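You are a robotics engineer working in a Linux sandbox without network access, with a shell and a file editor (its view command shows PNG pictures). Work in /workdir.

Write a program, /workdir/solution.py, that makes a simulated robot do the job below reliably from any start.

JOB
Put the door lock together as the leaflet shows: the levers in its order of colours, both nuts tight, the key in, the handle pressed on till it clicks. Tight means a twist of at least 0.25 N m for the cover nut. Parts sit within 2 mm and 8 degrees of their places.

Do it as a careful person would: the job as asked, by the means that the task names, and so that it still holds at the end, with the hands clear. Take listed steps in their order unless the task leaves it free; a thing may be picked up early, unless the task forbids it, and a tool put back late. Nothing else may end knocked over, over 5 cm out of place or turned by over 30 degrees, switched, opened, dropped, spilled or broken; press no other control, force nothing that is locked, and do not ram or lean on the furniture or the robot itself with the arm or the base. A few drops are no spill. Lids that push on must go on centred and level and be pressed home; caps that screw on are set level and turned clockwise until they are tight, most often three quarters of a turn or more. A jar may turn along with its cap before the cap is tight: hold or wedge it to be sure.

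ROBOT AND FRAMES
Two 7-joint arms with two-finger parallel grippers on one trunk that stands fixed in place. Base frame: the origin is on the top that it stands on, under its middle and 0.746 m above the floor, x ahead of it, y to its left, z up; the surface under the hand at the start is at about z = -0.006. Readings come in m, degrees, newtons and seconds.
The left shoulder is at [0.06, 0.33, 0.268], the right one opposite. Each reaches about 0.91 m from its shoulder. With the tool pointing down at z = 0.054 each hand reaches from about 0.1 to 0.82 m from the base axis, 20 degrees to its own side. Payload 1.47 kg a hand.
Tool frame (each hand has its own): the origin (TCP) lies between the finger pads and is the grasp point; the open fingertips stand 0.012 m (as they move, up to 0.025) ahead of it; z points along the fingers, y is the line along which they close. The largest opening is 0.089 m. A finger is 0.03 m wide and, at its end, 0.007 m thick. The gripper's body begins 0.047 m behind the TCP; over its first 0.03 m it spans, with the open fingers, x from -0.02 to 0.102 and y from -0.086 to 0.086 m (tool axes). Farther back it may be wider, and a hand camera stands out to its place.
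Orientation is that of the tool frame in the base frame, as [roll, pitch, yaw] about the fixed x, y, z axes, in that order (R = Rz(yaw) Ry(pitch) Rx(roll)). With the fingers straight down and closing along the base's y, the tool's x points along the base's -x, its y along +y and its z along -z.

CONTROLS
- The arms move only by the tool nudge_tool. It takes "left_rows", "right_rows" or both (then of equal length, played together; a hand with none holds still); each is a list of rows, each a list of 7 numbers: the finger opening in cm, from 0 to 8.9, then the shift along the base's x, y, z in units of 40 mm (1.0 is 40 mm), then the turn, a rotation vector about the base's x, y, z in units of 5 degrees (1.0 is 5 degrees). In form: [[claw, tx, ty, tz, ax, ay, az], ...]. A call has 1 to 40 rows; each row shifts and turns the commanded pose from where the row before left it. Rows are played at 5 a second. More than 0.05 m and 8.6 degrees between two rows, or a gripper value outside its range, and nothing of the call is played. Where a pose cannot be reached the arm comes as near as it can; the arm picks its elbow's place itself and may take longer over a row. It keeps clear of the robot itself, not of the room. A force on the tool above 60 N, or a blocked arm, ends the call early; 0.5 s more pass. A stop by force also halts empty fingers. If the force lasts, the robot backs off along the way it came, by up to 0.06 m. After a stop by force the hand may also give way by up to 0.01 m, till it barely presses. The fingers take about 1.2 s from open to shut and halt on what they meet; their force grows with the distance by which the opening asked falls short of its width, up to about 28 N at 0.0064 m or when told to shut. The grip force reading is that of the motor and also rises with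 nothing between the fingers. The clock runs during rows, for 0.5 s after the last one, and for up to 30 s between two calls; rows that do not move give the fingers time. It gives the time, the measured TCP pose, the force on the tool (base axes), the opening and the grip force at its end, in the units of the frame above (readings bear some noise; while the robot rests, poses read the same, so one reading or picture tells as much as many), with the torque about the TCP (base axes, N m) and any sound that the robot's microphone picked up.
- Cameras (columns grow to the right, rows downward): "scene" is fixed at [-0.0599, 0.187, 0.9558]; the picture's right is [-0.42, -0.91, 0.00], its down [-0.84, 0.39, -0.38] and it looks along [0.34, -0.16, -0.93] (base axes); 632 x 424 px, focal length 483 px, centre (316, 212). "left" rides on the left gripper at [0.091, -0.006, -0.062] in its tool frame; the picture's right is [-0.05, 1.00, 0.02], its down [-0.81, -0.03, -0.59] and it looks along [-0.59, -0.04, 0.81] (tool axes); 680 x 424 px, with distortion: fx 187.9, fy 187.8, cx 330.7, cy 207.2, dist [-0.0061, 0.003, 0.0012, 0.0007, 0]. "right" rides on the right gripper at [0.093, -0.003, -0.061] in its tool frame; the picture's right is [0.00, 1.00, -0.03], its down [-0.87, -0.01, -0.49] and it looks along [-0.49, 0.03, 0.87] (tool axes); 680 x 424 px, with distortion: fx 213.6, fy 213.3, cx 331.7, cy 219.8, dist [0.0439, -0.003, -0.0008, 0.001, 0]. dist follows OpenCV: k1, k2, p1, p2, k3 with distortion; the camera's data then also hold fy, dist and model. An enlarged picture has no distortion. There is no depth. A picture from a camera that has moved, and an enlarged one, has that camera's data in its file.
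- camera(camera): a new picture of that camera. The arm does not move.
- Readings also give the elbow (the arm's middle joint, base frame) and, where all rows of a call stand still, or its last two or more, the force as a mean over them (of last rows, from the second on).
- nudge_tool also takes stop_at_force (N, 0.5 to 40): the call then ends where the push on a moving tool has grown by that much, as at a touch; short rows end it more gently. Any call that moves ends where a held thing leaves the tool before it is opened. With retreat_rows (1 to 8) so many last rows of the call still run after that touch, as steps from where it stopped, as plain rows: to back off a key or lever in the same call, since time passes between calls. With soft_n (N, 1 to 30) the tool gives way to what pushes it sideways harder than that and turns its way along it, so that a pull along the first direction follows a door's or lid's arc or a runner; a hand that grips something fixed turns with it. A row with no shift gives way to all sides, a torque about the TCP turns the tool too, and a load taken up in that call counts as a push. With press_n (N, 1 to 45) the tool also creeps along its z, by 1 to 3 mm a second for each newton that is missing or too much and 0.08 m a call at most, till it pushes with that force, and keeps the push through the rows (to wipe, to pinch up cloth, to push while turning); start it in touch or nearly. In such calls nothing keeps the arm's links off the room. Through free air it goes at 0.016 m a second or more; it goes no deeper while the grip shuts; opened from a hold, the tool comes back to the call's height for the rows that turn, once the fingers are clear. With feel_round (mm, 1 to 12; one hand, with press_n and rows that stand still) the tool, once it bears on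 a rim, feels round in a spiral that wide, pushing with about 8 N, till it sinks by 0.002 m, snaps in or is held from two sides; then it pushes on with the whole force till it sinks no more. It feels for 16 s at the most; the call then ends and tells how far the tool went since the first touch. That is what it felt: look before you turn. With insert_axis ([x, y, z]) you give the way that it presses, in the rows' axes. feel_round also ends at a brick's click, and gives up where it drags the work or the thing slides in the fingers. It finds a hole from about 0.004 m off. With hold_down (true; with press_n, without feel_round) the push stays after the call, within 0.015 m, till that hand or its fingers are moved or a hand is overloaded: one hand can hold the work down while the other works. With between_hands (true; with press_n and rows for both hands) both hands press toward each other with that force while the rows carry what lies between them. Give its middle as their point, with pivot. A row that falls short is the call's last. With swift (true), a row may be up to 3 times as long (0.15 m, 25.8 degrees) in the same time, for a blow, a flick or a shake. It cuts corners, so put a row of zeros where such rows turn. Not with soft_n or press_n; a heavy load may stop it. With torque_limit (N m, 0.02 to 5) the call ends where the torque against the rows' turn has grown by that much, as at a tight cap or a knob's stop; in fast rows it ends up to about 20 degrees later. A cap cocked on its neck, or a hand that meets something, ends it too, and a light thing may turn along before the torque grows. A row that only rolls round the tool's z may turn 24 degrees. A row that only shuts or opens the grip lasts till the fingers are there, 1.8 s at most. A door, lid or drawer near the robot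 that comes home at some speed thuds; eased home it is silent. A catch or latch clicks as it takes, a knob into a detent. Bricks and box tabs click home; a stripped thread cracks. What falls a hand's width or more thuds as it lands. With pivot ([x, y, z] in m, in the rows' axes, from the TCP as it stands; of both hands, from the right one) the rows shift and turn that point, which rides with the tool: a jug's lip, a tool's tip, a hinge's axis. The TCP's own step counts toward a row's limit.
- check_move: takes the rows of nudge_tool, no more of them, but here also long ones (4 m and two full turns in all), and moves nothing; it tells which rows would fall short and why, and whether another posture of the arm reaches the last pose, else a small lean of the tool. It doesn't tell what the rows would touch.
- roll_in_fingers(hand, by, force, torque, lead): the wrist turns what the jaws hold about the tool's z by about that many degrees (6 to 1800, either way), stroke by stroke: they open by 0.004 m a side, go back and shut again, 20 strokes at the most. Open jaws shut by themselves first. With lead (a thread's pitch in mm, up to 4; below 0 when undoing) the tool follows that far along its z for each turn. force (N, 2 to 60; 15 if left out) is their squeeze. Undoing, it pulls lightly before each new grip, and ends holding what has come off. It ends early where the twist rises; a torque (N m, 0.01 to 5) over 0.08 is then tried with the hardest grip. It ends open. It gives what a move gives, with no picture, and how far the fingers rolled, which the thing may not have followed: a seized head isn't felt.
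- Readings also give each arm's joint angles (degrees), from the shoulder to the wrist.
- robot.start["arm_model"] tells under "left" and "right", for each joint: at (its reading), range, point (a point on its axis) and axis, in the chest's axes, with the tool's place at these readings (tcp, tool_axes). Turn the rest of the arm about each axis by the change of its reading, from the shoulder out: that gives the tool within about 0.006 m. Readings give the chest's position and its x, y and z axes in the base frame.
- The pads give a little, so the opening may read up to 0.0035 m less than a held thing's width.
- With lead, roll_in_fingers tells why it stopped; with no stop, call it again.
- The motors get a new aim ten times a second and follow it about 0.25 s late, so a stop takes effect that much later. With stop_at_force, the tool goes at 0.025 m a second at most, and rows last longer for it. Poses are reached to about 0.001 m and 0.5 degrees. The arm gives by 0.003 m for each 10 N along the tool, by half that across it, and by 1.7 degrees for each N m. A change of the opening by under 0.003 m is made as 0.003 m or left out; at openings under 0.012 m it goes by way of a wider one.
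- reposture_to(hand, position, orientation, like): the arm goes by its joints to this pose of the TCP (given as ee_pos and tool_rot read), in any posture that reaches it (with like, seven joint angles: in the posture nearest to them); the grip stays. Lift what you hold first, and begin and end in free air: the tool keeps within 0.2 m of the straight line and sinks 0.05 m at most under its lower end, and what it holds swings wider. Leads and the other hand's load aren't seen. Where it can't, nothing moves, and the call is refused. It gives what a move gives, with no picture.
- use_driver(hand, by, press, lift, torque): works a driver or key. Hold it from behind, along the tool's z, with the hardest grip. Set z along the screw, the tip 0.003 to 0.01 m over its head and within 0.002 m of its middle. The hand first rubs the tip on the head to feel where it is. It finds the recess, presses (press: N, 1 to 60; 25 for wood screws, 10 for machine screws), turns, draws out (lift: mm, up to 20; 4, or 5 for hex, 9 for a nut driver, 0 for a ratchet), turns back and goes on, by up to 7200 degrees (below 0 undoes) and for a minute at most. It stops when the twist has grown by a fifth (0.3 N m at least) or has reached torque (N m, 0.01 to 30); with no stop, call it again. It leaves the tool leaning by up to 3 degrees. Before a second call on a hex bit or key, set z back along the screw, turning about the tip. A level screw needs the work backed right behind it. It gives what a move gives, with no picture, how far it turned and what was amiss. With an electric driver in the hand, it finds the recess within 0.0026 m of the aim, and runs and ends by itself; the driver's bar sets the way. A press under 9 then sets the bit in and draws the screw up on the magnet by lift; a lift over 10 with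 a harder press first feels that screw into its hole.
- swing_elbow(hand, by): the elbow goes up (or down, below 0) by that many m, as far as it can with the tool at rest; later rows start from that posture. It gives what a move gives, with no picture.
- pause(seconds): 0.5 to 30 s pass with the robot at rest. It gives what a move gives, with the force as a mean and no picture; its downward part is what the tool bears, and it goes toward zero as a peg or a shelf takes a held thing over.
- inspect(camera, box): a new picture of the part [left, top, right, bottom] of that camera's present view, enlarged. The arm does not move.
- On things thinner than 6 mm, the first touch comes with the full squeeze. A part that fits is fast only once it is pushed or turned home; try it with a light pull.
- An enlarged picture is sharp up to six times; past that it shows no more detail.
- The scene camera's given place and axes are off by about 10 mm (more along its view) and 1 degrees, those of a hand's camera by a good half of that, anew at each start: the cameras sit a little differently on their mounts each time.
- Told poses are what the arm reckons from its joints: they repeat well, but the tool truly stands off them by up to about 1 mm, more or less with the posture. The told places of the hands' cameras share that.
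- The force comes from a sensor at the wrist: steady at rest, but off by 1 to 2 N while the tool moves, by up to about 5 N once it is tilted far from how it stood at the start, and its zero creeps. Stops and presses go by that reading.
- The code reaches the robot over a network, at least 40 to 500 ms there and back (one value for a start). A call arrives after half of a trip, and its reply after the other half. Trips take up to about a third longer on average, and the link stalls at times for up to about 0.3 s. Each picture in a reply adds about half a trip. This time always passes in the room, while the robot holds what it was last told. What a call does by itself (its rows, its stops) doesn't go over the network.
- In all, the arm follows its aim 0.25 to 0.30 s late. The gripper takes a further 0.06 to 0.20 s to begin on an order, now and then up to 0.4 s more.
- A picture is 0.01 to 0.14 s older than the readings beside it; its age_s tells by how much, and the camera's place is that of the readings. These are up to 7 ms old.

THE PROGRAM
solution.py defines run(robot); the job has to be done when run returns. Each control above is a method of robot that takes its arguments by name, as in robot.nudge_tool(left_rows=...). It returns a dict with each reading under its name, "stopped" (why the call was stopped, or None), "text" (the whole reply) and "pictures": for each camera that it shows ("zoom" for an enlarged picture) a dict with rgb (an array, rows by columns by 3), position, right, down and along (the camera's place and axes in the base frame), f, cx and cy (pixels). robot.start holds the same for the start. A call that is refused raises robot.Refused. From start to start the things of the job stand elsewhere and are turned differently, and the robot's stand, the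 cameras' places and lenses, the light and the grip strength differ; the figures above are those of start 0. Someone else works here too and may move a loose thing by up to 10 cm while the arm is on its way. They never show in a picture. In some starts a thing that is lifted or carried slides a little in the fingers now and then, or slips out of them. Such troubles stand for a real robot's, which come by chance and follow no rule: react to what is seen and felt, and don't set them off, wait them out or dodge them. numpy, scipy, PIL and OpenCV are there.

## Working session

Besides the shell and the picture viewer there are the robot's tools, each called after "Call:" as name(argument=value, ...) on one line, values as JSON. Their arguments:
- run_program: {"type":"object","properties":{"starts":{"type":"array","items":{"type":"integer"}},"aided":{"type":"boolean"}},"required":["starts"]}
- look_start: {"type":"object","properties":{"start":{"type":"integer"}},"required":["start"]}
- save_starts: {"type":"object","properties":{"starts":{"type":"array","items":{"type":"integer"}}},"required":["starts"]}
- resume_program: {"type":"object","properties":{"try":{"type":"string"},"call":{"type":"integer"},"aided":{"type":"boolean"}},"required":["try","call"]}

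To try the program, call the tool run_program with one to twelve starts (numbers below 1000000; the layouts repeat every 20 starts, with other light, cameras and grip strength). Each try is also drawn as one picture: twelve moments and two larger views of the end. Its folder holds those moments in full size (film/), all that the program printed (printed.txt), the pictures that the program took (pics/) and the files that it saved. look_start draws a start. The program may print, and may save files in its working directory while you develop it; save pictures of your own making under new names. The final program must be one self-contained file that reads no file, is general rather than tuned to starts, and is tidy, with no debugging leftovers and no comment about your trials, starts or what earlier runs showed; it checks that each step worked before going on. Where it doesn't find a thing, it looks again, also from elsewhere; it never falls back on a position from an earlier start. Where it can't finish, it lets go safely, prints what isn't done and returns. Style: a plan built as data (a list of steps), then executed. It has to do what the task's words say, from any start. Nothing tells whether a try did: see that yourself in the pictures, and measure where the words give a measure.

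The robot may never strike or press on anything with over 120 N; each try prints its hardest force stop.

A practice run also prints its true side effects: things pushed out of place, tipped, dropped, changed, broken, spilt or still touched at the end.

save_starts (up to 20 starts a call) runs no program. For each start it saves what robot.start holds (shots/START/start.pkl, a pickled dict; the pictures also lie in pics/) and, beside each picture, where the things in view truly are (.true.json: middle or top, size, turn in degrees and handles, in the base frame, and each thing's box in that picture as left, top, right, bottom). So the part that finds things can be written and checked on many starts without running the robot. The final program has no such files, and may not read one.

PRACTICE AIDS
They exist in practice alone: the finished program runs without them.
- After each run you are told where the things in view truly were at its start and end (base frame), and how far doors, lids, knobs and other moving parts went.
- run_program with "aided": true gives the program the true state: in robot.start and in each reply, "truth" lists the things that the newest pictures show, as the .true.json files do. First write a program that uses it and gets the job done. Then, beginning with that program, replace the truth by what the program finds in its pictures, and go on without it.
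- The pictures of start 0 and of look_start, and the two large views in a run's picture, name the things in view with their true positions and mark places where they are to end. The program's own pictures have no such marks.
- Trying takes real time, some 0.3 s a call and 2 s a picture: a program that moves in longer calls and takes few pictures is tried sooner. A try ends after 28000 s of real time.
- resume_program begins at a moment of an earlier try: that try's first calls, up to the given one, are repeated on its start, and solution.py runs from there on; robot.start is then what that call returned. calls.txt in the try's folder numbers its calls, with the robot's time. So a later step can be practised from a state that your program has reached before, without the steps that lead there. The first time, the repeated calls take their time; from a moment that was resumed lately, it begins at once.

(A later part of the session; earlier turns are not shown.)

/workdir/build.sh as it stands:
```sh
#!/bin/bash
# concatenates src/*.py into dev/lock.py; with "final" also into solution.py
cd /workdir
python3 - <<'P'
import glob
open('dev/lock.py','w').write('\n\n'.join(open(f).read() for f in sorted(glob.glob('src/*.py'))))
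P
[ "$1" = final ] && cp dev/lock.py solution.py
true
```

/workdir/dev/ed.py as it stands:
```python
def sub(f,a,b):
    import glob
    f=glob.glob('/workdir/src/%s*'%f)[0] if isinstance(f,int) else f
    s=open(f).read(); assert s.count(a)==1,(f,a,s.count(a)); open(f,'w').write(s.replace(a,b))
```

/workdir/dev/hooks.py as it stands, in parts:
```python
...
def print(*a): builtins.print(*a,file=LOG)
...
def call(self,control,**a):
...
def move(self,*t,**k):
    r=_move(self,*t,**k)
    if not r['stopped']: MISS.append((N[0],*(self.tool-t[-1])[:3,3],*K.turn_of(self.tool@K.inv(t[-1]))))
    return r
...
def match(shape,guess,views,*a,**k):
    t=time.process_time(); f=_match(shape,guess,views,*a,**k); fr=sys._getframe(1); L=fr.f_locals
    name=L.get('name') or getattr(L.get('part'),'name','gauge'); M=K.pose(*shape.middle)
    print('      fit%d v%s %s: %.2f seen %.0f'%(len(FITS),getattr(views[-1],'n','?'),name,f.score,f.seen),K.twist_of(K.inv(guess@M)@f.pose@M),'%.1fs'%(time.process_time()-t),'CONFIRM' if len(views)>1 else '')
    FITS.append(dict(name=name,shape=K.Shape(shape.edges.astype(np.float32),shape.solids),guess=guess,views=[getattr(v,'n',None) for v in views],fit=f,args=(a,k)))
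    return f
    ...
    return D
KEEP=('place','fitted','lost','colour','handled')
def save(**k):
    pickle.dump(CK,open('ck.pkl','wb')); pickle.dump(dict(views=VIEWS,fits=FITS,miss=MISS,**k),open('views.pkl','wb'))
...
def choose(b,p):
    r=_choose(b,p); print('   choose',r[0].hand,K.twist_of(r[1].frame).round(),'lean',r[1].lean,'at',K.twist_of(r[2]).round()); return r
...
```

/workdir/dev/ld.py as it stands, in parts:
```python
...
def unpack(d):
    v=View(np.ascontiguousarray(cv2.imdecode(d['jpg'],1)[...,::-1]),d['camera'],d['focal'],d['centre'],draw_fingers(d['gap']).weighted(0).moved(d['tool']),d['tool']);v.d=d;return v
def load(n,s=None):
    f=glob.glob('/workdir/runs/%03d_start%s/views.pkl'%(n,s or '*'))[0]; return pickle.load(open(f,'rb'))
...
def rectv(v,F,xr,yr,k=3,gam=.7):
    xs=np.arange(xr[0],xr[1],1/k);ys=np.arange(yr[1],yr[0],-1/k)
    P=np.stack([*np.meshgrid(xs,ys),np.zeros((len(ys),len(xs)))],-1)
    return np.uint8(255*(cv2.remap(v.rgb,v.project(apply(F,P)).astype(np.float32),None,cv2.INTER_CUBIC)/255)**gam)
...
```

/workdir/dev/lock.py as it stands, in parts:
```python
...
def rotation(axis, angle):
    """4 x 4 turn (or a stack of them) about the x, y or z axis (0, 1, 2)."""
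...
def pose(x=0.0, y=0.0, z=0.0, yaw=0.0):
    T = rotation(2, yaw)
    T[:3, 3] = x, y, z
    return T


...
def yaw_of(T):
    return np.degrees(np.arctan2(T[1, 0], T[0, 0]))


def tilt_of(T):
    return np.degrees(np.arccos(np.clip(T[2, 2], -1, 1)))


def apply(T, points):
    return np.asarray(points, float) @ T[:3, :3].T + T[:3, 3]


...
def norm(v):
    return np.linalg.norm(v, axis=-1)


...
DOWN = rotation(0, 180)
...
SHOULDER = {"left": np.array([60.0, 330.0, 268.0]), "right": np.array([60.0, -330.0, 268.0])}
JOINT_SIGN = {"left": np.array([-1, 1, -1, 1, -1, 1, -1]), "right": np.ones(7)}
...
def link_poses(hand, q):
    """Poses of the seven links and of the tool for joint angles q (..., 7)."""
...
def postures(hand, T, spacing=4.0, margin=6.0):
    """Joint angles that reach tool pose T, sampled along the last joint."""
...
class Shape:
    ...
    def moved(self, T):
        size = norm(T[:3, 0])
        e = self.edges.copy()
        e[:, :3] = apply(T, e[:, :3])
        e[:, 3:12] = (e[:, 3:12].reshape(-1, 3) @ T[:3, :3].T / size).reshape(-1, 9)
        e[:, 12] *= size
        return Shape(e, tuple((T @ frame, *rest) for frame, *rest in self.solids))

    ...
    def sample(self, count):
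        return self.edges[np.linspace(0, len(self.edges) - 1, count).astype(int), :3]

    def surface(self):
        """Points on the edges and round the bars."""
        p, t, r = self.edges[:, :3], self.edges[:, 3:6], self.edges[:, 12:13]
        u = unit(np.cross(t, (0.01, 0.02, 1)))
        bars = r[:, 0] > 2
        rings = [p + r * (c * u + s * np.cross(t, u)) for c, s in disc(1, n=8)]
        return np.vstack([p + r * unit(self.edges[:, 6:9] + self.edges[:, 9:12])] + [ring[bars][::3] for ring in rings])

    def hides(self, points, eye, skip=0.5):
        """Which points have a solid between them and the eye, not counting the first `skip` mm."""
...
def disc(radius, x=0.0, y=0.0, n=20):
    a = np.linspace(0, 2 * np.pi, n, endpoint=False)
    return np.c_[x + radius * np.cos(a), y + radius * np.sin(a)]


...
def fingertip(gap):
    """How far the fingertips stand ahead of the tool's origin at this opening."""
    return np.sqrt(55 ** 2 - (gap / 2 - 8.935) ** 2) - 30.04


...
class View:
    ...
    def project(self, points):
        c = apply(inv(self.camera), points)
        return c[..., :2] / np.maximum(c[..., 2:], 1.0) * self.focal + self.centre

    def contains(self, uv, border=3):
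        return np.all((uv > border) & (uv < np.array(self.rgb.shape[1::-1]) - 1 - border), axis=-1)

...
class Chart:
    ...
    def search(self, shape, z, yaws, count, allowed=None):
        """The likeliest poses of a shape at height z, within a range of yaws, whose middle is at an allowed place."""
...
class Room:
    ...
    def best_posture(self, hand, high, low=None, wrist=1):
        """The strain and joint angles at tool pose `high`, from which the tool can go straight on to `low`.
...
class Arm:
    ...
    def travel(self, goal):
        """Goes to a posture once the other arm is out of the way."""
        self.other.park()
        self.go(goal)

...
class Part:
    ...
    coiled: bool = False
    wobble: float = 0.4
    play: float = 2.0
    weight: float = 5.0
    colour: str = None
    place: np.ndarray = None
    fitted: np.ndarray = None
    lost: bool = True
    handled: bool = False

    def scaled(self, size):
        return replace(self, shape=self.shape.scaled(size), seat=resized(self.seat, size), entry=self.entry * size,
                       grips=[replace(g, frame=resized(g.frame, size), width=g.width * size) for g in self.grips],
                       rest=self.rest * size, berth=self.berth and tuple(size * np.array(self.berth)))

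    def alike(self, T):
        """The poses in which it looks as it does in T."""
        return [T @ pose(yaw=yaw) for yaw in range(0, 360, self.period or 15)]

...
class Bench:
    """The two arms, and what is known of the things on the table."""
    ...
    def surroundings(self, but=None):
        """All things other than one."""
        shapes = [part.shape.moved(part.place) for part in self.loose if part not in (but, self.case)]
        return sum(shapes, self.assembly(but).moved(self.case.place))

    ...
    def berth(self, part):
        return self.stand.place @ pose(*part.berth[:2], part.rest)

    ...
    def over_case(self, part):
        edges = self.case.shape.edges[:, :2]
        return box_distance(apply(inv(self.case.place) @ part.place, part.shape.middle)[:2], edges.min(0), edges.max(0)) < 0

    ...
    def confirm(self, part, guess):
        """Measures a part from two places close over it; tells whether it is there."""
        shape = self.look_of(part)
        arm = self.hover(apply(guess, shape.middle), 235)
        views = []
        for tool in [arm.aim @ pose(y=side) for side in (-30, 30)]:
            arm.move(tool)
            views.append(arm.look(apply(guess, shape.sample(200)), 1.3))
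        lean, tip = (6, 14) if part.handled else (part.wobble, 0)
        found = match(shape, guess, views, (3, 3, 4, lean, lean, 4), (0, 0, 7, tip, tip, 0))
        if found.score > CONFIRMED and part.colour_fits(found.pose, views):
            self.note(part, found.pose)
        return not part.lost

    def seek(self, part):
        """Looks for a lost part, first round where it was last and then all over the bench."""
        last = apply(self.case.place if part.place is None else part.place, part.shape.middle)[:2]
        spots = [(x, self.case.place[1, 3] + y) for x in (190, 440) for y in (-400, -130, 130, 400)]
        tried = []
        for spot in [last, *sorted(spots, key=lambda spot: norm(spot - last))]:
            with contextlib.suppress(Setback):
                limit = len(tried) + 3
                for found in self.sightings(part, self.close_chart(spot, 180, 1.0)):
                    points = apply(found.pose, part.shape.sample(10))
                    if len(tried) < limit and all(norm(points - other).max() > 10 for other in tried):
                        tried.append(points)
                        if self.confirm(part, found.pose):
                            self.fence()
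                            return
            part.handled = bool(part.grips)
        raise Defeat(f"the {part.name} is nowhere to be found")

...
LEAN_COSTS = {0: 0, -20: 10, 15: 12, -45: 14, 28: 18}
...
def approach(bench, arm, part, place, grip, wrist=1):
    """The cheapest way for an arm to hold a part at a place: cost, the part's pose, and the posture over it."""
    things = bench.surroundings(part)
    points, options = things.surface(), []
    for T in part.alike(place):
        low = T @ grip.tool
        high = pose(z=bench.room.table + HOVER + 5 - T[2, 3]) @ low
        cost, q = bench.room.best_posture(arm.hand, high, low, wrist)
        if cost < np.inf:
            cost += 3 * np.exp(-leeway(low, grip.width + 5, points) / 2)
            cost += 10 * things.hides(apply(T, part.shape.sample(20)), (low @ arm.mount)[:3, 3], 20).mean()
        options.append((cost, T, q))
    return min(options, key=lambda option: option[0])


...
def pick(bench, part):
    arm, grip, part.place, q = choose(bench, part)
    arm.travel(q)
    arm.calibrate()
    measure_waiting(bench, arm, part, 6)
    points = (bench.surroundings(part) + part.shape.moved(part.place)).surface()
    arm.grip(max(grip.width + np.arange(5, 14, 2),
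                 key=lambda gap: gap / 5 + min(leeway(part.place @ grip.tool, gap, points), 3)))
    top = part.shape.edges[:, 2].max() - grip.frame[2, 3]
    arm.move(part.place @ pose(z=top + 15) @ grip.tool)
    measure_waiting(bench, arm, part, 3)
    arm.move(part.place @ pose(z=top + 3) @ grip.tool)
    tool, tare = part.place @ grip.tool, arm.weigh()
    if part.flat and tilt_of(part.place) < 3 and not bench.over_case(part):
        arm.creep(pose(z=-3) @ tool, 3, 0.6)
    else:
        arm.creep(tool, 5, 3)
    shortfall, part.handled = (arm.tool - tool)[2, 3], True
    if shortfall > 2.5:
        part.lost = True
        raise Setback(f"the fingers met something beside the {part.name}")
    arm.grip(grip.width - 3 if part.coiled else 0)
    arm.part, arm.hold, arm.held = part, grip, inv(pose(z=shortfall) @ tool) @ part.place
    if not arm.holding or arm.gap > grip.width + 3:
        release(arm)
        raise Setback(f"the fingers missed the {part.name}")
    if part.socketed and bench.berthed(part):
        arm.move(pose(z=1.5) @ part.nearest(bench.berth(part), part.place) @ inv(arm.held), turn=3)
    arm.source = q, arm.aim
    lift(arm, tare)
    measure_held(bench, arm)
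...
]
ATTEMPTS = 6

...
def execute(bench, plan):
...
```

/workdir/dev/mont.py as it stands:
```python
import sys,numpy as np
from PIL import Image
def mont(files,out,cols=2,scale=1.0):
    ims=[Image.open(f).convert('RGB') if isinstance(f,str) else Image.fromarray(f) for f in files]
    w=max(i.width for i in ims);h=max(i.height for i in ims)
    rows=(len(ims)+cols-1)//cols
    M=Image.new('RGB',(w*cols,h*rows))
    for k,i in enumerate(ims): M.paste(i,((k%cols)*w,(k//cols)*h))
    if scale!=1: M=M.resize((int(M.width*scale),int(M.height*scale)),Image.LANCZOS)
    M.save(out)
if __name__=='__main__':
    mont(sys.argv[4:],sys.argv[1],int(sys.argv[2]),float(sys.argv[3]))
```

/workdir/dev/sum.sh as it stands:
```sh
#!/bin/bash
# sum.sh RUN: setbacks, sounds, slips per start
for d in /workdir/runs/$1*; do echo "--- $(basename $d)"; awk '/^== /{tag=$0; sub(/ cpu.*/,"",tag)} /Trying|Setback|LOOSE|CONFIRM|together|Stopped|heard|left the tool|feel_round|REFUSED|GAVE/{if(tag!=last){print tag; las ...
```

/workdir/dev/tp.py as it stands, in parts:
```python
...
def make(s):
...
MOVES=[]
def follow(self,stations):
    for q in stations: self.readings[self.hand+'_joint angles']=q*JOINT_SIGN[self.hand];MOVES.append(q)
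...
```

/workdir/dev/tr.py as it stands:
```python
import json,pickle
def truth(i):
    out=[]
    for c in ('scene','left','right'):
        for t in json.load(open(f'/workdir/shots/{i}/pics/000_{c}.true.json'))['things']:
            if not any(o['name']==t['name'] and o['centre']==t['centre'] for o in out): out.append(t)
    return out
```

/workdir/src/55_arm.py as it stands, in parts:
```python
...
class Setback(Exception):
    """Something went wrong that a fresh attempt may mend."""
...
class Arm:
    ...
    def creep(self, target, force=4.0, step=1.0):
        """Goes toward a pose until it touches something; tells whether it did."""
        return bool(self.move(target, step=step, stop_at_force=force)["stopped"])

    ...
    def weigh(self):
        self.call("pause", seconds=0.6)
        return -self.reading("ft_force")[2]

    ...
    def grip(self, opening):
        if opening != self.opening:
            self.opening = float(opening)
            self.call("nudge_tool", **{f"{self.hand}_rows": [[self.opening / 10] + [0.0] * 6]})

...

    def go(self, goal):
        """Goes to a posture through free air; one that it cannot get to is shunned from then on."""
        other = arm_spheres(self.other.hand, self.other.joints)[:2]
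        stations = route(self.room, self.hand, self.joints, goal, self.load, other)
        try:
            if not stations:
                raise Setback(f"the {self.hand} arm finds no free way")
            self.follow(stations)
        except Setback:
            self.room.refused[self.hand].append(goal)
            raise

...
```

```bash
cd /workdir/dev; export OMP_NUM_THREADS=1; python - <<'EOF'
from ed import sub
s=open('../src/55_arm.py').read()
a=s.index('    def follow(self');b=s.index('    def go(self')
s=s[:a]+'''    def reposture(self, q):
        """Turns the joints evenly to a posture; tells whether the robot would."""
        T = link_poses(self.hand, q)[-1]
        try:
            reply = self.call("reposture_to", hand=self.hand, position=(T[:3, 3] / 1000).tolist(),
                              orientation=Rotation.from_matrix(T[:3, :3]).as_euler("xyz", degrees=True).tolist(),
                              like=(q * JOINT_SIGN[self.hand]).tolist())
        except Setback:
            return False
        self.aim = self.tool if reply["stopped"] else T
        if reply["stopped"]:
            raise Setback(f"the {self.hand} arm was stopped: {reply['stopped']}")
        return True

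    def follow(self, stations):
        """Goes through postures. A stretch that is refused is taken in short steps, close to a base by straight ones."""
        for goal in itertools.filterfalse(self.reposture, stations):
            steps = np.linspace(self.joints, goal, int(norm(goal - self.joints) / 30) + 2)[1:]
            for q in itertools.filterfalse(self.reposture, steps):
                self.move(link_poses(self.hand, q)[-1])
                if norm(q - self.joints) > 40:
                    raise Setback(f"the {self.hand} arm does not get into its posture")

'''+s[b:]
open('../src/55_arm.py','w').write(s)
sub(60,'''    handled: bool = False
''','''    handled: bool = False
    tried: tuple = ()
''')
sub(70,'''    things = bench.surroundings(part)
    points, options = things.surface(), []
''','''    things = bench.surroundings(part)
    points, options = things.surface(), []
    case = apply(pose(z=-30) @ bench.case.place, bench.case.shape.sample(100))
''')
sub(70,'''    """The cheapest way for an arm to hold a part at a place: cost, the part's pose, and the posture over it."""''',
'''    """The cheapest way for an arm to hold a part at a place: cost, the part's pose, and the posture over it.

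    The fingers should have room, the camera should see part and case, and what has been tried should be varied.
    """''')
sub(70,'''            cost += 10 * things.hides(apply(T, part.shape.sample(20)), (low @ arm.mount)[:3, 3], 20).mean()
''','''            eye = (low @ arm.mount)[:3, 3]
            cost += 10 * things.hides(apply(T, part.shape.sample(20)), eye, 20).mean()
            cost += 150 * max(part.shape.moved(T).hides(case, eye).mean() - 0.7, 0)
            cost += sum(10 * (low[:3, 1] @ tool[:3, 1]) ** 2 for tool in part.tried if norm((low - tool)[:3, 3]) < 30)
''')
sub(70,'''    arm.move(part.place @ pose(z=top + 3) @ grip.tool)
    tool, tare = part.place @ grip.tool, arm.weigh()
    if part.flat and tilt_of(part.place) < 3 and not bench.over_case(part):
        arm.creep(pose(z=-3) @ tool, 3, 0.6)
    else:
        arm.creep(tool, 5, 3)
    shortfall, part.handled = (arm.tool - tool)[2, 3], True
    if shortfall > 2.5:
        part.lost = True
''','''    tool, tare = part.place @ grip.tool, arm.weigh()
    part.tried, part.handled = (*part.tried, tool), True
    if not arm.creep(part.place @ pose(z=top + 3) @ grip.tool, 5, 4):
        if part.flat and tilt_of(part.place) < 3 and not bench.over_case(part):
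            arm.creep(pose(z=-3) @ tool, 3, 0.6)
        else:
            arm.creep(tool, 5, 3)
    shortfall = (arm.tool - tool)[2, 3]
    if shortfall > 2.5:
        part.lost = len(part.tried) > 1
''')
sub(70,'np.arange(5, 14, 2)','np.arange(5, 12, 2)')
sub(65,'''        """Measures a part from two places close over it; tells whether it is there."""''','''        """Measures a part from three places close over it; tells whether it is there."""''')
sub(65,'[arm.aim @ pose(y=side) for side in (-30, 30)]','[arm.aim @ pose(*shift) for shift in disc(32, n=3)]')
sub(65,'''        lean, tip = (6, 14) if part.handled else (part.wobble, 0)
        found = match(shape, guess, views, (3, 3, 4, lean, lean, 4), (0, 0, 7, tip, tip, 0))
''','''        found = match(shape, guess, views, (3, 3, 2, part.wobble, part.wobble, 4), (3, 3, 4 * part.handled, 0, 0, 0))
        if part.handled:
            askew = match(shape, found.pose, views, (3, 3, 4, 6, 6, 4), (0, 0, 7, 14, 14, 0))
            found = askew if askew.score > found.score + 0.06 else found
''')
sub(65,'''        last = apply(self.case.place if part.place is None else part.place, part.shape.middle)[:2]
''','''        likely = self.berth(part) if part.berth else self.case.place
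        last = apply(likely if part.place is None else part.place, part.shape.middle)[:2]
''')
sub(80,'ATTEMPTS = 6','ATTEMPTS = 10')
s=open('hooks.py').read()
s=s.replace("KEEP=('place','fitted','lost','colour','handled')","KEEP=('place','fitted','lost','colour','handled','tried')");open('hooks.py','w').write(s)
EOF
cd ..; ./build.sh; cd dev; cat > t12.py <<'EOF'
from tp import *
for s in (20,26,27,28,36,24):
  b=make(s);P=b.parts['cover'];arm,g,place,q=choose(b,P);T=b.case.place@P.seat
  print(s,arm.hand,g.lean,round(yaw_of(g.frame)),q.round(),round(approach(b,arm,P,place,g,q[5])[0]),round(approach(b,arm,P,T,g,q[5])[0]))
case=apply(pose(z=-30)@b.case.place,b.case.shape.sample(100))
for lean in LEAN_COSTS: print(lean,[P.shape.moved(T).hides(case,(T@replace(g,lean=lean).tool@arm.mount)[:3,3]).mean().item() for g in P.grips])
EOF
python t12.py; grep -h -A25 "== set_in cover" ../runs/037_start62/log.txt | grep -E "choose|case"
```

```text
20 right -20 -90 [  8. -62.  51. 166.  28.  80. 120.] 7 4
26 left 28 0 [ -86.   12.    9.  131.  -24.   10. -152.] 4 0
27 right 0 90 [  -0.  -56.  -58.  158.  -49.   69. -140.] 3 12
28 right 28 180 [-66. -29.  -4. 159.  -5.  78.  -4.] 1 4
36 right 28 0 [-87. -34.  -1. 164.   1.  78.   4.] 2 4
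24 left 0 -90 [ -88.   18.   13.  111.   -5.   51. -136.] 20 1
0 [0.82, 0.82, 0.62, 0.64]
-20 [0.95, 0.95, 0.74, 0.74]
15 [0.74, 0.75, 0.51, 0.63]
-45 [0.97, 0.91, 0.96, 0.94]
28 [0.59, 0.63, 0.38, 0.42]
   choose right [  4.  -6.   4.   0.   0. 180.] lean 0 at [ 175. -667.   17.    0.    0.   49.]
      fit112 v168 case: 0.66 seen 342 [-0.47  0.11  0.22 -0.01  0.05  0.04] 0.1s 
      fit114 v170 case: 0.74 seen 245 [ 0.21 -0.51  0.2   0.01  0.04 -0.01] 0.1s 
```

```bash
cd /workdir/dev; python - <<'EOF'
from ed import sub
sub(70,'150 * max(part.shape.moved(T).hides(case, eye).mean() - 0.7, 0)','250 * max(part.shape.moved(T).hides(case, eye).mean() - 0.8, 0)')
EOF
cd ..; ./build.sh; cat > dev/part.sh <<'EOF'
#!/bin/bash
# part.sh "name,name": solution that does only these parts
cat > /workdir/solution.py <<E
import sys; sys.path.insert(0,'/workdir/dev')
import hooks
import lock as K
def run(robot):
    try: K.execute(K.Bench(robot),[s for s in K.PLAN if s.part is None or s.part in '$1'.split(',')])
    finally: hooks.save()
E
EOF
chmod +x dev/part.sh; dev/part.sh "follower,spring"
```

```text
(no output)
```

Call:
run_program(starts=[75,61], aided=true)

```text
start 75: the program ran to its end; ended at 153 s after 96 calls; force stops 0; side effects: none; picture: runs/038_start75/film.png
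truly, at the start (base frame, m): lock case middle [0.268, -0.041, 0.012], turned -99.0 degrees; red lock lever middle [0.245, 0.143, 0.009], turned -93.0 degrees; yellow lock lever middle [0.406, 0.144, 0.009], turned -89.0 degrees; green lock lever middle [0.301, 0.143, 0.009], turned -94.0 degrees; blue lock lever middle [0.353, 0.144, 0.009], turned -93.0 degrees; latch bolt middle [0.444, -0.048, 0.002], turned 87.0 degrees; dead bolt middle [0.365, -0.066, 0.002], turned 93.0 degrees; brass follower middle [0.126, 0.266, 0.004], turned -79.0 degrees; nylon spacer middle [0.268, 0.31, -0.005], turned -117.0 degrees; handle rose middle [0.354, 0.29, -0.004], turned -34.0 degrees; lock cover middle [0.282, -0.224, 0.014], turned 71.0 degrees; square spindle middle [0.405, -0.161, 0.024], turned 160.0 degrees; door key middle [0.399, -0.213, 0.032], turned -97.0 degrees; coil spring middle [0.412, -0.277, 0.019], turned 79.0 degrees; cover nut middle [0.386, 0.372, 0.002], turned 122.0 degrees; cover nut middle [0.448, 0.292, 0.002], turned 92.0 degrees
truly, at the end (base frame, m): lock case middle [0.268, -0.041, 0.012], turned -99.0 degrees; red lock lever middle [0.245, 0.143, 0.009], turned -93.0 degrees; yellow lock lever middle [0.406, 0.144, 0.009], turned -89.0 degrees; green lock lever middle [0.301, 0.143, 0.009], turned -94.0 degrees; blue lock lever middle [0.353, 0.144, 0.009], turned -93.0 degrees; latch bolt middle [0.444, -0.048, 0.002], turned 87.0 degrees; dead bolt middle [0.365, -0.066, 0.002], turned 93.0 degrees; brass follower middle [0.126, 0.266, 0.004], turned -79.0 degrees; nylon spacer middle [0.268, 0.31, -0.005], turned -117.0 degrees; handle rose middle [0.354, 0.29, -0.004], turned -34.0 degrees; lock cover middle [0.282, -0.224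, 0.014], turned 71.0 degrees; square spindle middle [0.405, -0.161, 0.024], turned 160.0 degrees; door key middle [0.399, -0.213, 0.032], turned -97.0 degrees; coil spring middle [0.412, -0.277, 0.019], turned 79.0 degrees; cover nut middle [0.386, 0.372, 0.002], turned 122.0 degrees; cover nut middle [0.448, 0.292, 0.002], turned 92.0 degrees

start 61: the program ran to its end; ended at 170 s after 116 calls; force stops 0; side effects: none; picture: runs/038_start61/film.png
truly, at the start (base frame, m): lock case middle [0.3, 0.01, 0.012], turned -106.0 degrees; red lock lever middle [0.323, 0.159, 0.008], turned -100.0 degrees; yellow lock lever middle [0.272, 0.17, 0.008], turned -103.0 degrees; green lock lever middle [0.432, 0.132, 0.008], turned -103.0 degrees; blue lock lever middle [0.373, 0.147, 0.008], turned -105.0 degrees; latch bolt middle [0.458, -0.082, 0.002], turned 88.0 degrees; dead bolt middle [0.389, -0.059, 0.002], turned 83.0 degrees; brass follower middle [0.17, 0.148, 0.004], turned -108.0 degrees; nylon spacer middle [0.327, 0.227, -0.005], turned -83.0 degrees; handle rose middle [0.355, 0.271, -0.004], turned -92.0 degrees; lock cover middle [0.206, -0.293, 0.014], turned 4.0 degrees; square spindle middle [0.359, -0.192, 0.024], turned 170.0 degrees; door key middle [0.362, -0.245, 0.032], turned -92.0 degrees; coil spring middle [0.386, -0.298, 0.019], turned 92.0 degrees; cover nut middle [0.46, 0.239, 0.002], turned 116.0 degrees; cover nut middle [0.553, 0.122, 0.002], turned 79.0 degrees
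truly, at the end (base frame, m): lock case middle [0.3, 0.011, 0.012], turned -106.0 degrees; red lock lever middle [0.323, 0.159, 0.008], turned -100.0 degrees; yellow lock lever middle [0.272, 0.17, 0.008], turned -103.0 degrees; green lock lever middle [0.432, 0.132, 0.008], turned -103.0 degrees; blue lock lever middle [0.373, 0.147, 0.008], turned -105.0 degrees; latch bolt middle [0.458, -0.082, 0.002], turned 88.0 degrees; dead bolt middle [0.389, -0.059, 0.002], turned 83.0 degrees; brass follower middle [0.329, 0.055, 0.007], turned -107.0 degrees; nylon spacer middle [0.327, 0.227, -0.005], turned -83.0 degrees; handle rose middle [0.355, 0.271, -0.004], turned -92.0 degrees; lock cover middle [0.206, -0.293, 0.014], turned 4.0 degrees; square spindle middle [0.359, -0.192, 0.024], turned 170.0 degrees; door key middle [0.362, -0.245, 0.032], turned -92.0 degrees; coil spring middle [0.314, -0.037, 0.006], turned -106.0 degrees; cover nut middle [0.46, 0.239, 0.002], turned 116.0 degrees; cover nut middle [0.553, 0.122, 0.002], turned 79.0 degrees
```

```bash
cd /workdir; dev/sum.sh 038_start61 200;  awk '/== set_in follower/{p=1} p' runs/038_start75/log.txt | cut -c1-250 | sed 's/the robot refused reposture_to//' | head -60
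```

```text
--- 038_start61
== tuck_in spring call 106
PRINT The lock is together.
== set_in follower call 54 cpu 44
   choose left [ 0.  0. 20.  0.  0. 30.] lean 28 at [120. 265.  -8.   0.   0. -80.]
   #55 t95 l repos [120.6 264.9 145. ] g88.8 F [ 0.1 -0.4  0. ] [-111.  -90.   57.  166.   35.  114.  -56.] cl13  
      fit8 v36 follower: 0.81 seen 249 [ 0.9   0.08  0.15  0.05 -0.07  0.74] 0.0s 
   #57 t97 l nudge [120.7 264.8 145.1] g28.7 F [ 0.2 -0.7 -0.3]  
   #58 t98 l nudge [120.7 263.5 110. ] g28.7 F [-0.2 -0.8  0.2]  left hand out of reach, approached as far as the arm can: row 2 (row 2: the arm would meet the robot's body; short by 0.008 m and 0.0 degrees)
PRINT Setback: the left hand did not get there: out of reach.
   #59 t100 l nudge [120.5 263.8 122.7] g28.7 F [ 0.1 -0.9 -0.4]  
   choose left [ 0.  0. 20.  0.  0. 30.] lean 28 at [120. 264.  -8.  -0.  -0. -79.]
   #60 t102 l repos [121.3 263.1 145.2] g28.7 F [ 0.2 -0.6 -0.6] [-111.  -89.   57.  165.   35.  114.  -56.] cl14  
      fit9 v37 follower: 0.78 seen 247 [-0.06 -0.32  0.24  0.01 -0.04  0.08] 0.0s 
   #62 t104 l nudge [120.9 263.4 110.5] g28.7 F [ 0.1 -0.3 -0.3]  left hand out of reach, approached as far as the arm can: row 2 (row 2: the arm would meet the robot's body; short by 0.008 m and 0.0 degrees)
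PRINT Setback: the left hand did not get there: out of reach.
   #63 t105 l nudge [120.6 263.7 122.2] g28.7 F [ 0.2 -0.7 -0.5]  
   choose left [ 0.  0. 20.  0.  0. 30.] lean 28 at [120. 264.  -7.  -0.  -0. -79.]
   #64 t108 l repos [120.9 263.5 144.9] g28.7 F [ 0.1 -0.8 -0.3] [-111.  -90.   57.  166.   35.  114.  -56.] cl13  
      fit10 v38 follower: 0.78 seen 247 [-0.04  0.19  0.07  0.02 -0.01  0.03] 0.0s 
   #66 t110 l nudge [120.  263.1 110.6] g28.7 F [ 0.  -0.5 -0.3]  left hand out of reach, approached as far as the arm can: row 2 (row 2: the arm would meet the robot's body; short by 0.008 m and 0.0 degrees)
PRINT Setback: the left hand did not get there: out of reach.
   #67 t111 l nudge [119.9 263.3 122.2] g28.7 F [ 0.1 -0.6 -0.1]  
   choose left [ 0.  0. 20.  0.  0. 30.] lean 28 at [120. 264.  -7.  -0.  -0. -79.]
   #68 t114 l repos [121.  263.7 145.1] g28.7 F [ 0.4 -0.5 -0.6] [-111.  -90.   57.  166.   35.  114.  -56.] cl14  
      fit11 v39 follower: 0.78 seen 247 [ 0.14  0.04  0.07  0.04 -0.03  0.02] 0.0s 
   #70 t115 l nudge [120.2 263.1 110.8] g28.7 F [ 0.2 -0.4  0. ]  left hand out of reach, approached as far as the arm can: row 2 (row 2: the arm would meet the robot's body; short by 0.008 m and 0.0 degrees)
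PRINT Setback: the left hand did not get there: out of reach.
   #71 t116 l nudge [120.4 263.1 122.2] g28.7 F [ 0.3 -0.4 -0.4]  
   choose left [ 0.  0. 20.  0.  0. 30.] lean 28 at [120. 264.  -7.  -0.  -0. -79.]
   #72 t119 l repos [120.7 263.6 144.9] g28.7 F [ 0.4 -0.4 -0.1] [-111.  -90.   57.  166.   35.  114.  -56.] cl13  
      fit12 v40 follower: 0.79 seen 247 [-0.06  0.08  0.01  0.01  0.01 -0.05] 0.0s 
   #74 t121 l nudge [120.8 263.6 110.6] g28.7 F [ 0.4 -0.8 -0.2]  left hand out of reach, approached as far as the arm can: row 2 (row 2: the arm would meet the robot's body; short by 0.008 m and 0.0 degrees)
PRINT Setback: the left hand did not get there: out of reach.
   #75 t122 l nudge [120.  263.1 122.1] g28.7 F [ 0.5 -0.8 -0.2]  
   choose left [ 0.  0. 20.  0.  0. 30.] lean 28 at [120. 264.  -7.   0.  -0. -79.]
   #76 t125 l repos [120.9 262.9 145. ] g28.7 F [ 0.4 -0.8 -0.5] [-111.  -89.   57.  166.   35.  114.  -56.] cl14  
      fit13 v41 follower: 0.78 seen 247 [ 0.03 -0.04  0.09  0.01 -0.03  0.05] 0.0s 
   #78 t127 l nudge [120.5 263.7 110.9] g28.7 F [ 0.4 -0.5 -0.2]  left hand out of reach, approached as far as the arm can: row 2 (row 2: the arm would meet the robot's body; short by 0.008 m and 0.0 degrees)
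PRINT Setback: the left hand did not get there: out of reach.
   #79 t128 l nudge [121.  263.1 122.1] g28.7 F [ 0.3 -0.4 -0.6]  
   choose left [ 0.  0. 20.  0.  0. 30.] lean 28 at [120. 264.  -7.   0.  -0. -79.]
   #80 t130 l repos [120.4 263.2 145.3] g28.7 F [ 0.2 -0.7 -0.5] [-111.  -90.   57.  166.   35.  114.  -56.] cl14  
      fit14 v42 follower: 0.78 seen 247 [ 0.07  0.03  0.02  0.   -0.03  0.04] 0.0s 
   #82 t132 l nudge [120.6 263.5 110.5] g28.7 F [ 0.3 -0.7 -0.1]  left hand out of reach, approached as far as the arm can: row 2 (row 2: the arm would meet the robot's body; short by 0.008 m and 0.0 degrees)
PRINT Setback: the left hand did not get there: out of reach.
   #83 t133 l nudge [120.7 263.1 122.5] g28.7 F [ 0.4 -0.6 -0.5]  
   choose left [ 0.  0. 20.  0.  0. 30.] lean 28 at [120. 264.  -7.  -0.  -0. -79.]
   #84 t136 l repos [120.7 263.2 144.9] g28.7 F [ 0.3 -0.5 -0.2] [-111.  -89.   57.  166.   35.  114.  -56.] cl14  
      fit15 v43 follower: 0.79 seen 247 [-0.06  0.01  0.02  0.01 -0.   -0.02] 0.0s 
   #86 t138 l nudge [121.1 263.5 110.4] g28.7 F [ 0.1 -0.6 -0.1]  left hand out of reach, approached as far as the arm can: row 2 (row 2: the arm would meet the robot's body; short by 0.008 m and 0.0 degrees)
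PRINT Setback: the left hand did not get there: out of reach.
   #87 t139 l nudge [120.8 263.7 122.9] g28.7 F [ 0.4 -0.6 -0.6]  
   choose left [ 0.  0. 20.  0.  0. 30.] lean 28 at [120. 264.  -7.  -0.  -0. -79.]
   #88 t142 l repos [120.9 263.6 144.8] g28.7 F [ 0.3 -0.7 -0.4] [-111.  -90.   57.  166.   35.  114.  -56.] cl13  
      fit16 v44 follower: 0.79 seen 247 [ 0.15  0.1  -0.06  0.01 -0.02 -0.02] 0.0s 
   #90 t143 l nudge [120.7 263.5 110.2] g28.7 F [ 0.  -0.4 -0.2]  left hand out of reach, approached as far as the arm can: row 2 (row 2: the arm would meet the robot's body; short by 0.008 m and 0.0 degrees)
PRINT Setback: the left hand did not get there: out of reach.
   #91 t145 l nudge [120.6 263.4 122.6] g28.7 F [ 0.1 -0.5 -0.1]  
   choose left [ 0.  0. 20.  0.  0. 30.] lean 28 at [120. 264.  -7.  -0.  -0. -79.]
   #92 t147 l repos [120.8 263.2 145. ] g28.7 F [ 0.3 -0.7 -0.4] [-111.  -90.   57.  166.   35.  114.  -56.] cl14  
      fit17 v45 follower: 0.79 seen 247 [ 0.03 -0.11 -0.   -0.   -0.02  0.01] 0.0s 
   #94 t149 l nudge [120.7 263.5 110.6] g28.7 F [-0.1 -0.4 -0.1]  left hand out of reach, approached as far as the arm can: row 2 (row 2: the arm would meet the robot's body; short by 0.008 m and 0.0 degrees)
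```

```bash
cd /workdir; cat > solution.py <<'EOF'
import sys; sys.path.insert(0,'/workdir/dev')
import hooks
from lock import *
import lock as K
import re
hooks.STATE['verbose']=False
def run(robot):
    b=Bench(robot);L,R=b.arms
    def test(arm,base,az,lean,roll,zs,gap=25):
        ax=pose(*SHOULDER[base][:2],0,az)
        tool=lambda d,z: ax@pose(d,0,z)@rotation(1,lean)@pose(yaw=roll)@DOWN@pose(z=-fingertip(gap))
        c,q=b.room.best_posture(arm.hand,tool(180,130),tool(170,40))
        if c==np.inf: return hooks.print('skip',arm.hand,base,az,lean,roll)
        try: arm.travel(q);arm.grip(gap)
        except Setback as e: return hooks.print(e)
        o=[]
        for z in zs:
            r=robot.check_move(**{arm.hand+'_rows':[[gap/10,0,0,(z-130)/80,0,0,0]]*2+[[gap/10,*(-ax[:3,0]*3/40),0,0,0]]*38})
            t=r['text'].split('\n')[0];m=re.search(r'rows? (\d+)',t);w=re.search(r'\(row \d+: (.*?); short by ([\d.]+)',t)
            o.append((z,180-3*(int(m[1])-2)+1000*float(w[2]),w[1][-9:]) if w else (z,t[:80]))
        hooks.print(arm.hand,az,'lean',lean,'roll',roll,'gap',gap,o)
    for lean,roll in ((20,0),(30,0),(20,90),(35,90),(50,90),(65,90),(45,180),(60,180),(35,45)):
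        test(L,'left',-48,lean,roll,(10,30,60,90))
    for az in (0,-20,-90): test(L,'left',az,30,0,(10,30,60,90))
    for gap in (5,60,89): test(L,'left',-48,30,0,(10,30,60,90),gap)
    for lean,roll in ((30,0),(35,90),(50,90),(65,90),(60,180)):
        test(R,'left',-48,lean,roll,(10,30,60,90))
EOF
```

```text
(no output)
```

Call:
run_program(starts=[75], aided=true)

```text
start 75: the program ran to its end; ended at 95 s after 107 calls; force stops 0; side effects: none; picture: runs/039_start75/film.png
truly, at the start (base frame, m): lock case middle [0.268, -0.041, 0.012], turned -99.0 degrees; red lock lever middle [0.245, 0.143, 0.009], turned -93.0 degrees; yellow lock lever middle [0.406, 0.144, 0.009], turned -89.0 degrees; green lock lever middle [0.301, 0.143, 0.009], turned -94.0 degrees; blue lock lever middle [0.353, 0.144, 0.009], turned -93.0 degrees; latch bolt middle [0.444, -0.048, 0.002], turned 87.0 degrees; dead bolt middle [0.365, -0.066, 0.002], turned 93.0 degrees; brass follower middle [0.126, 0.266, 0.004], turned -79.0 degrees; nylon spacer middle [0.268, 0.31, -0.005], turned -117.0 degrees; handle rose middle [0.354, 0.29, -0.004], turned -34.0 degrees; lock cover middle [0.282, -0.224, 0.014], turned 71.0 degrees; square spindle middle [0.405, -0.161, 0.024], turned 160.0 degrees; door key middle [0.399, -0.213, 0.032], turned -97.0 degrees; coil spring middle [0.412, -0.277, 0.019], turned 79.0 degrees; cover nut middle [0.386, 0.372, 0.002], turned 122.0 degrees; cover nut middle [0.448, 0.292, 0.002], turned 92.0 degrees
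truly, at the end (base frame, m): lock case middle [0.268, -0.041, 0.012], turned -99.0 degrees; red lock lever middle [0.245, 0.143, 0.009], turned -93.0 degrees; yellow lock lever middle [0.406, 0.144, 0.009], turned -89.0 degrees; green lock lever middle [0.301, 0.143, 0.009], turned -94.0 degrees; blue lock lever middle [0.353, 0.144, 0.009], turned -93.0 degrees; latch bolt middle [0.444, -0.048, 0.002], turned 87.0 degrees; dead bolt middle [0.365, -0.066, 0.002], turned 93.0 degrees; brass follower middle [0.126, 0.266, 0.004], turned -79.0 degrees; nylon spacer middle [0.268, 0.31, -0.005], turned -117.0 degrees; handle rose middle [0.354, 0.29, -0.004], turned -34.0 degrees; lock cover middle [0.282, -0.224, 0.014], turned 71.0 degrees; square spindle middle [0.405, -0.161, 0.024], turned 160.0 degrees; door key middle [0.399, -0.213, 0.032], turned -97.0 degrees; cover nut middle [0.386, 0.372, 0.002], turned 122.0 degrees; cover nut middle [0.448, 0.292, 0.002], turned 92.0 degrees; door handle middle [0.447, -0.253, 0.041], turned -97.0 degrees
```

```bash
cd /workdir; cat runs/039*/log.txt | cut -c1-200; cd dev; python -c "
from ld import *
D=load(38,75);ims=[]
for i in range(4):
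    v=unpack(D['views'][i])
    if v.contains(v.project(np.array([110,280,-8.]))): ims.append(rectv(v,pose(60,330,-8),(-20,150),(-130,40),3))
ims.append(cv2.resize(unpack(D['views'][36]).rgb,(510,510)));mont(ims,'a.png',3,1)"
```

```text
left -48 lean 20 roll 0 gap 25 [(10, 85.0, "ot's body"), (30, 'every row is in reach'), (60, 'every row is in reach'), (90, 'every row is in reach')]
left -48 lean 30 roll 0 gap 25 [(10, 81.0, "ot's body"), (30, 'every row is in reach'), (60, 'every row is in reach'), (90, 'every row is in reach')]
left -48 lean 20 roll 90 gap 25 [(10, 110.0, "ot's body"), (30, 102.0, "ot's body"), (60, 'every row is in reach'), (90, 'every row is in reach')]
left -48 lean 35 roll 90 gap 25 [(10, 93.0, "ot's body"), (30, 'every row is in reach'), (60, 'every row is in reach'), (90, 'every row is in reach')]
left -48 lean 50 roll 90 gap 25 [(10, 88.0, "ot's body"), (30, 'every row is in reach'), (60, 'every row is in reach'), (90, 'every row is in reach')]
skip left left -48 65 90
left -48 lean 45 roll 180 gap 25 [(10, 75.0, "ot's body"), (30, 'every row is in reach'), (60, 'every row is in reach'), (90, 'every row is in reach')]
left -48 lean 60 roll 180 gap 25 [(10, 'every row is in reach'), (30, 'every row is in reach'), (60, 'every row is in reach'), (90, 'every row is in reach')]
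left -48 lean 35 roll 45 gap 25 [(10, 90.0, "ot's body"), (30, 'every row is in reach'), (60, 'every row is in reach'), (90, 'every row is in reach')]
left 0 lean 30 roll 0 gap 25 [(10, 87.0, "ot's body"), (30, 93.0, "ot's body"), (60, 96.0, "ot's body"), (90, 84.0, "ot's body")]
left -20 lean 30 roll 0 gap 25 [(10, 85.0, "ot's body"), (30, 'every row is in reach'), (60, 'every row is in reach'), (90, 'every row is in reach')]
left -90 lean 30 roll 0 gap 25 [(10, 189.0, "ot's body"), (30, 'every row is in reach'), (60, 'every row is in reach'), (90, 'every row is in reach')]
left -48 lean 30 roll 0 gap 5 [(10, 81.0, "ot's body"), (30, 'every row is in reach'), (60, 'every row is in reach'), (90, 'every row is in reach')]
left -48 lean 30 roll 0 gap 60 [(10, 79.0, "ot's body"), (30, 'every row is in reach'), (60, 'every row is in reach'), (90, 'every row is in reach')]
left -48 lean 30 roll 0 gap 89 [(10, 73.0, "ot's body"), (30, 'every row is in reach'), (60, 'every row is in reach'), (90, 'every row is in reach')]
right -48 lean 30 roll 0 gap 25 [(10, 82.0, "ot's body"), (30, 'every row is in reach'), (60, 'every row is in reach'), (90, 'every row is in reach')]
right -48 lean 35 roll 90 gap 25 [(10, 94.0, "ot's body"), (30, 'every row is in reach'), (60, 'every row is in reach'), (90, 'every row is in reach')]
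right -48 lean 50 roll 90 gap 25 [(10, 88.0, "ot's body"), (30, 'every row is in reach'), (60, 'every row is in reach'), (90, 'every row is in reach')]
skip right left -48 65 90
right -48 lean 60 roll 180 gap 25 [(10, 70.0, "ot's body"), (30, 'every row is in reach'), (60, 'every row is in reach'), (90, 'every row is in reach')]
```

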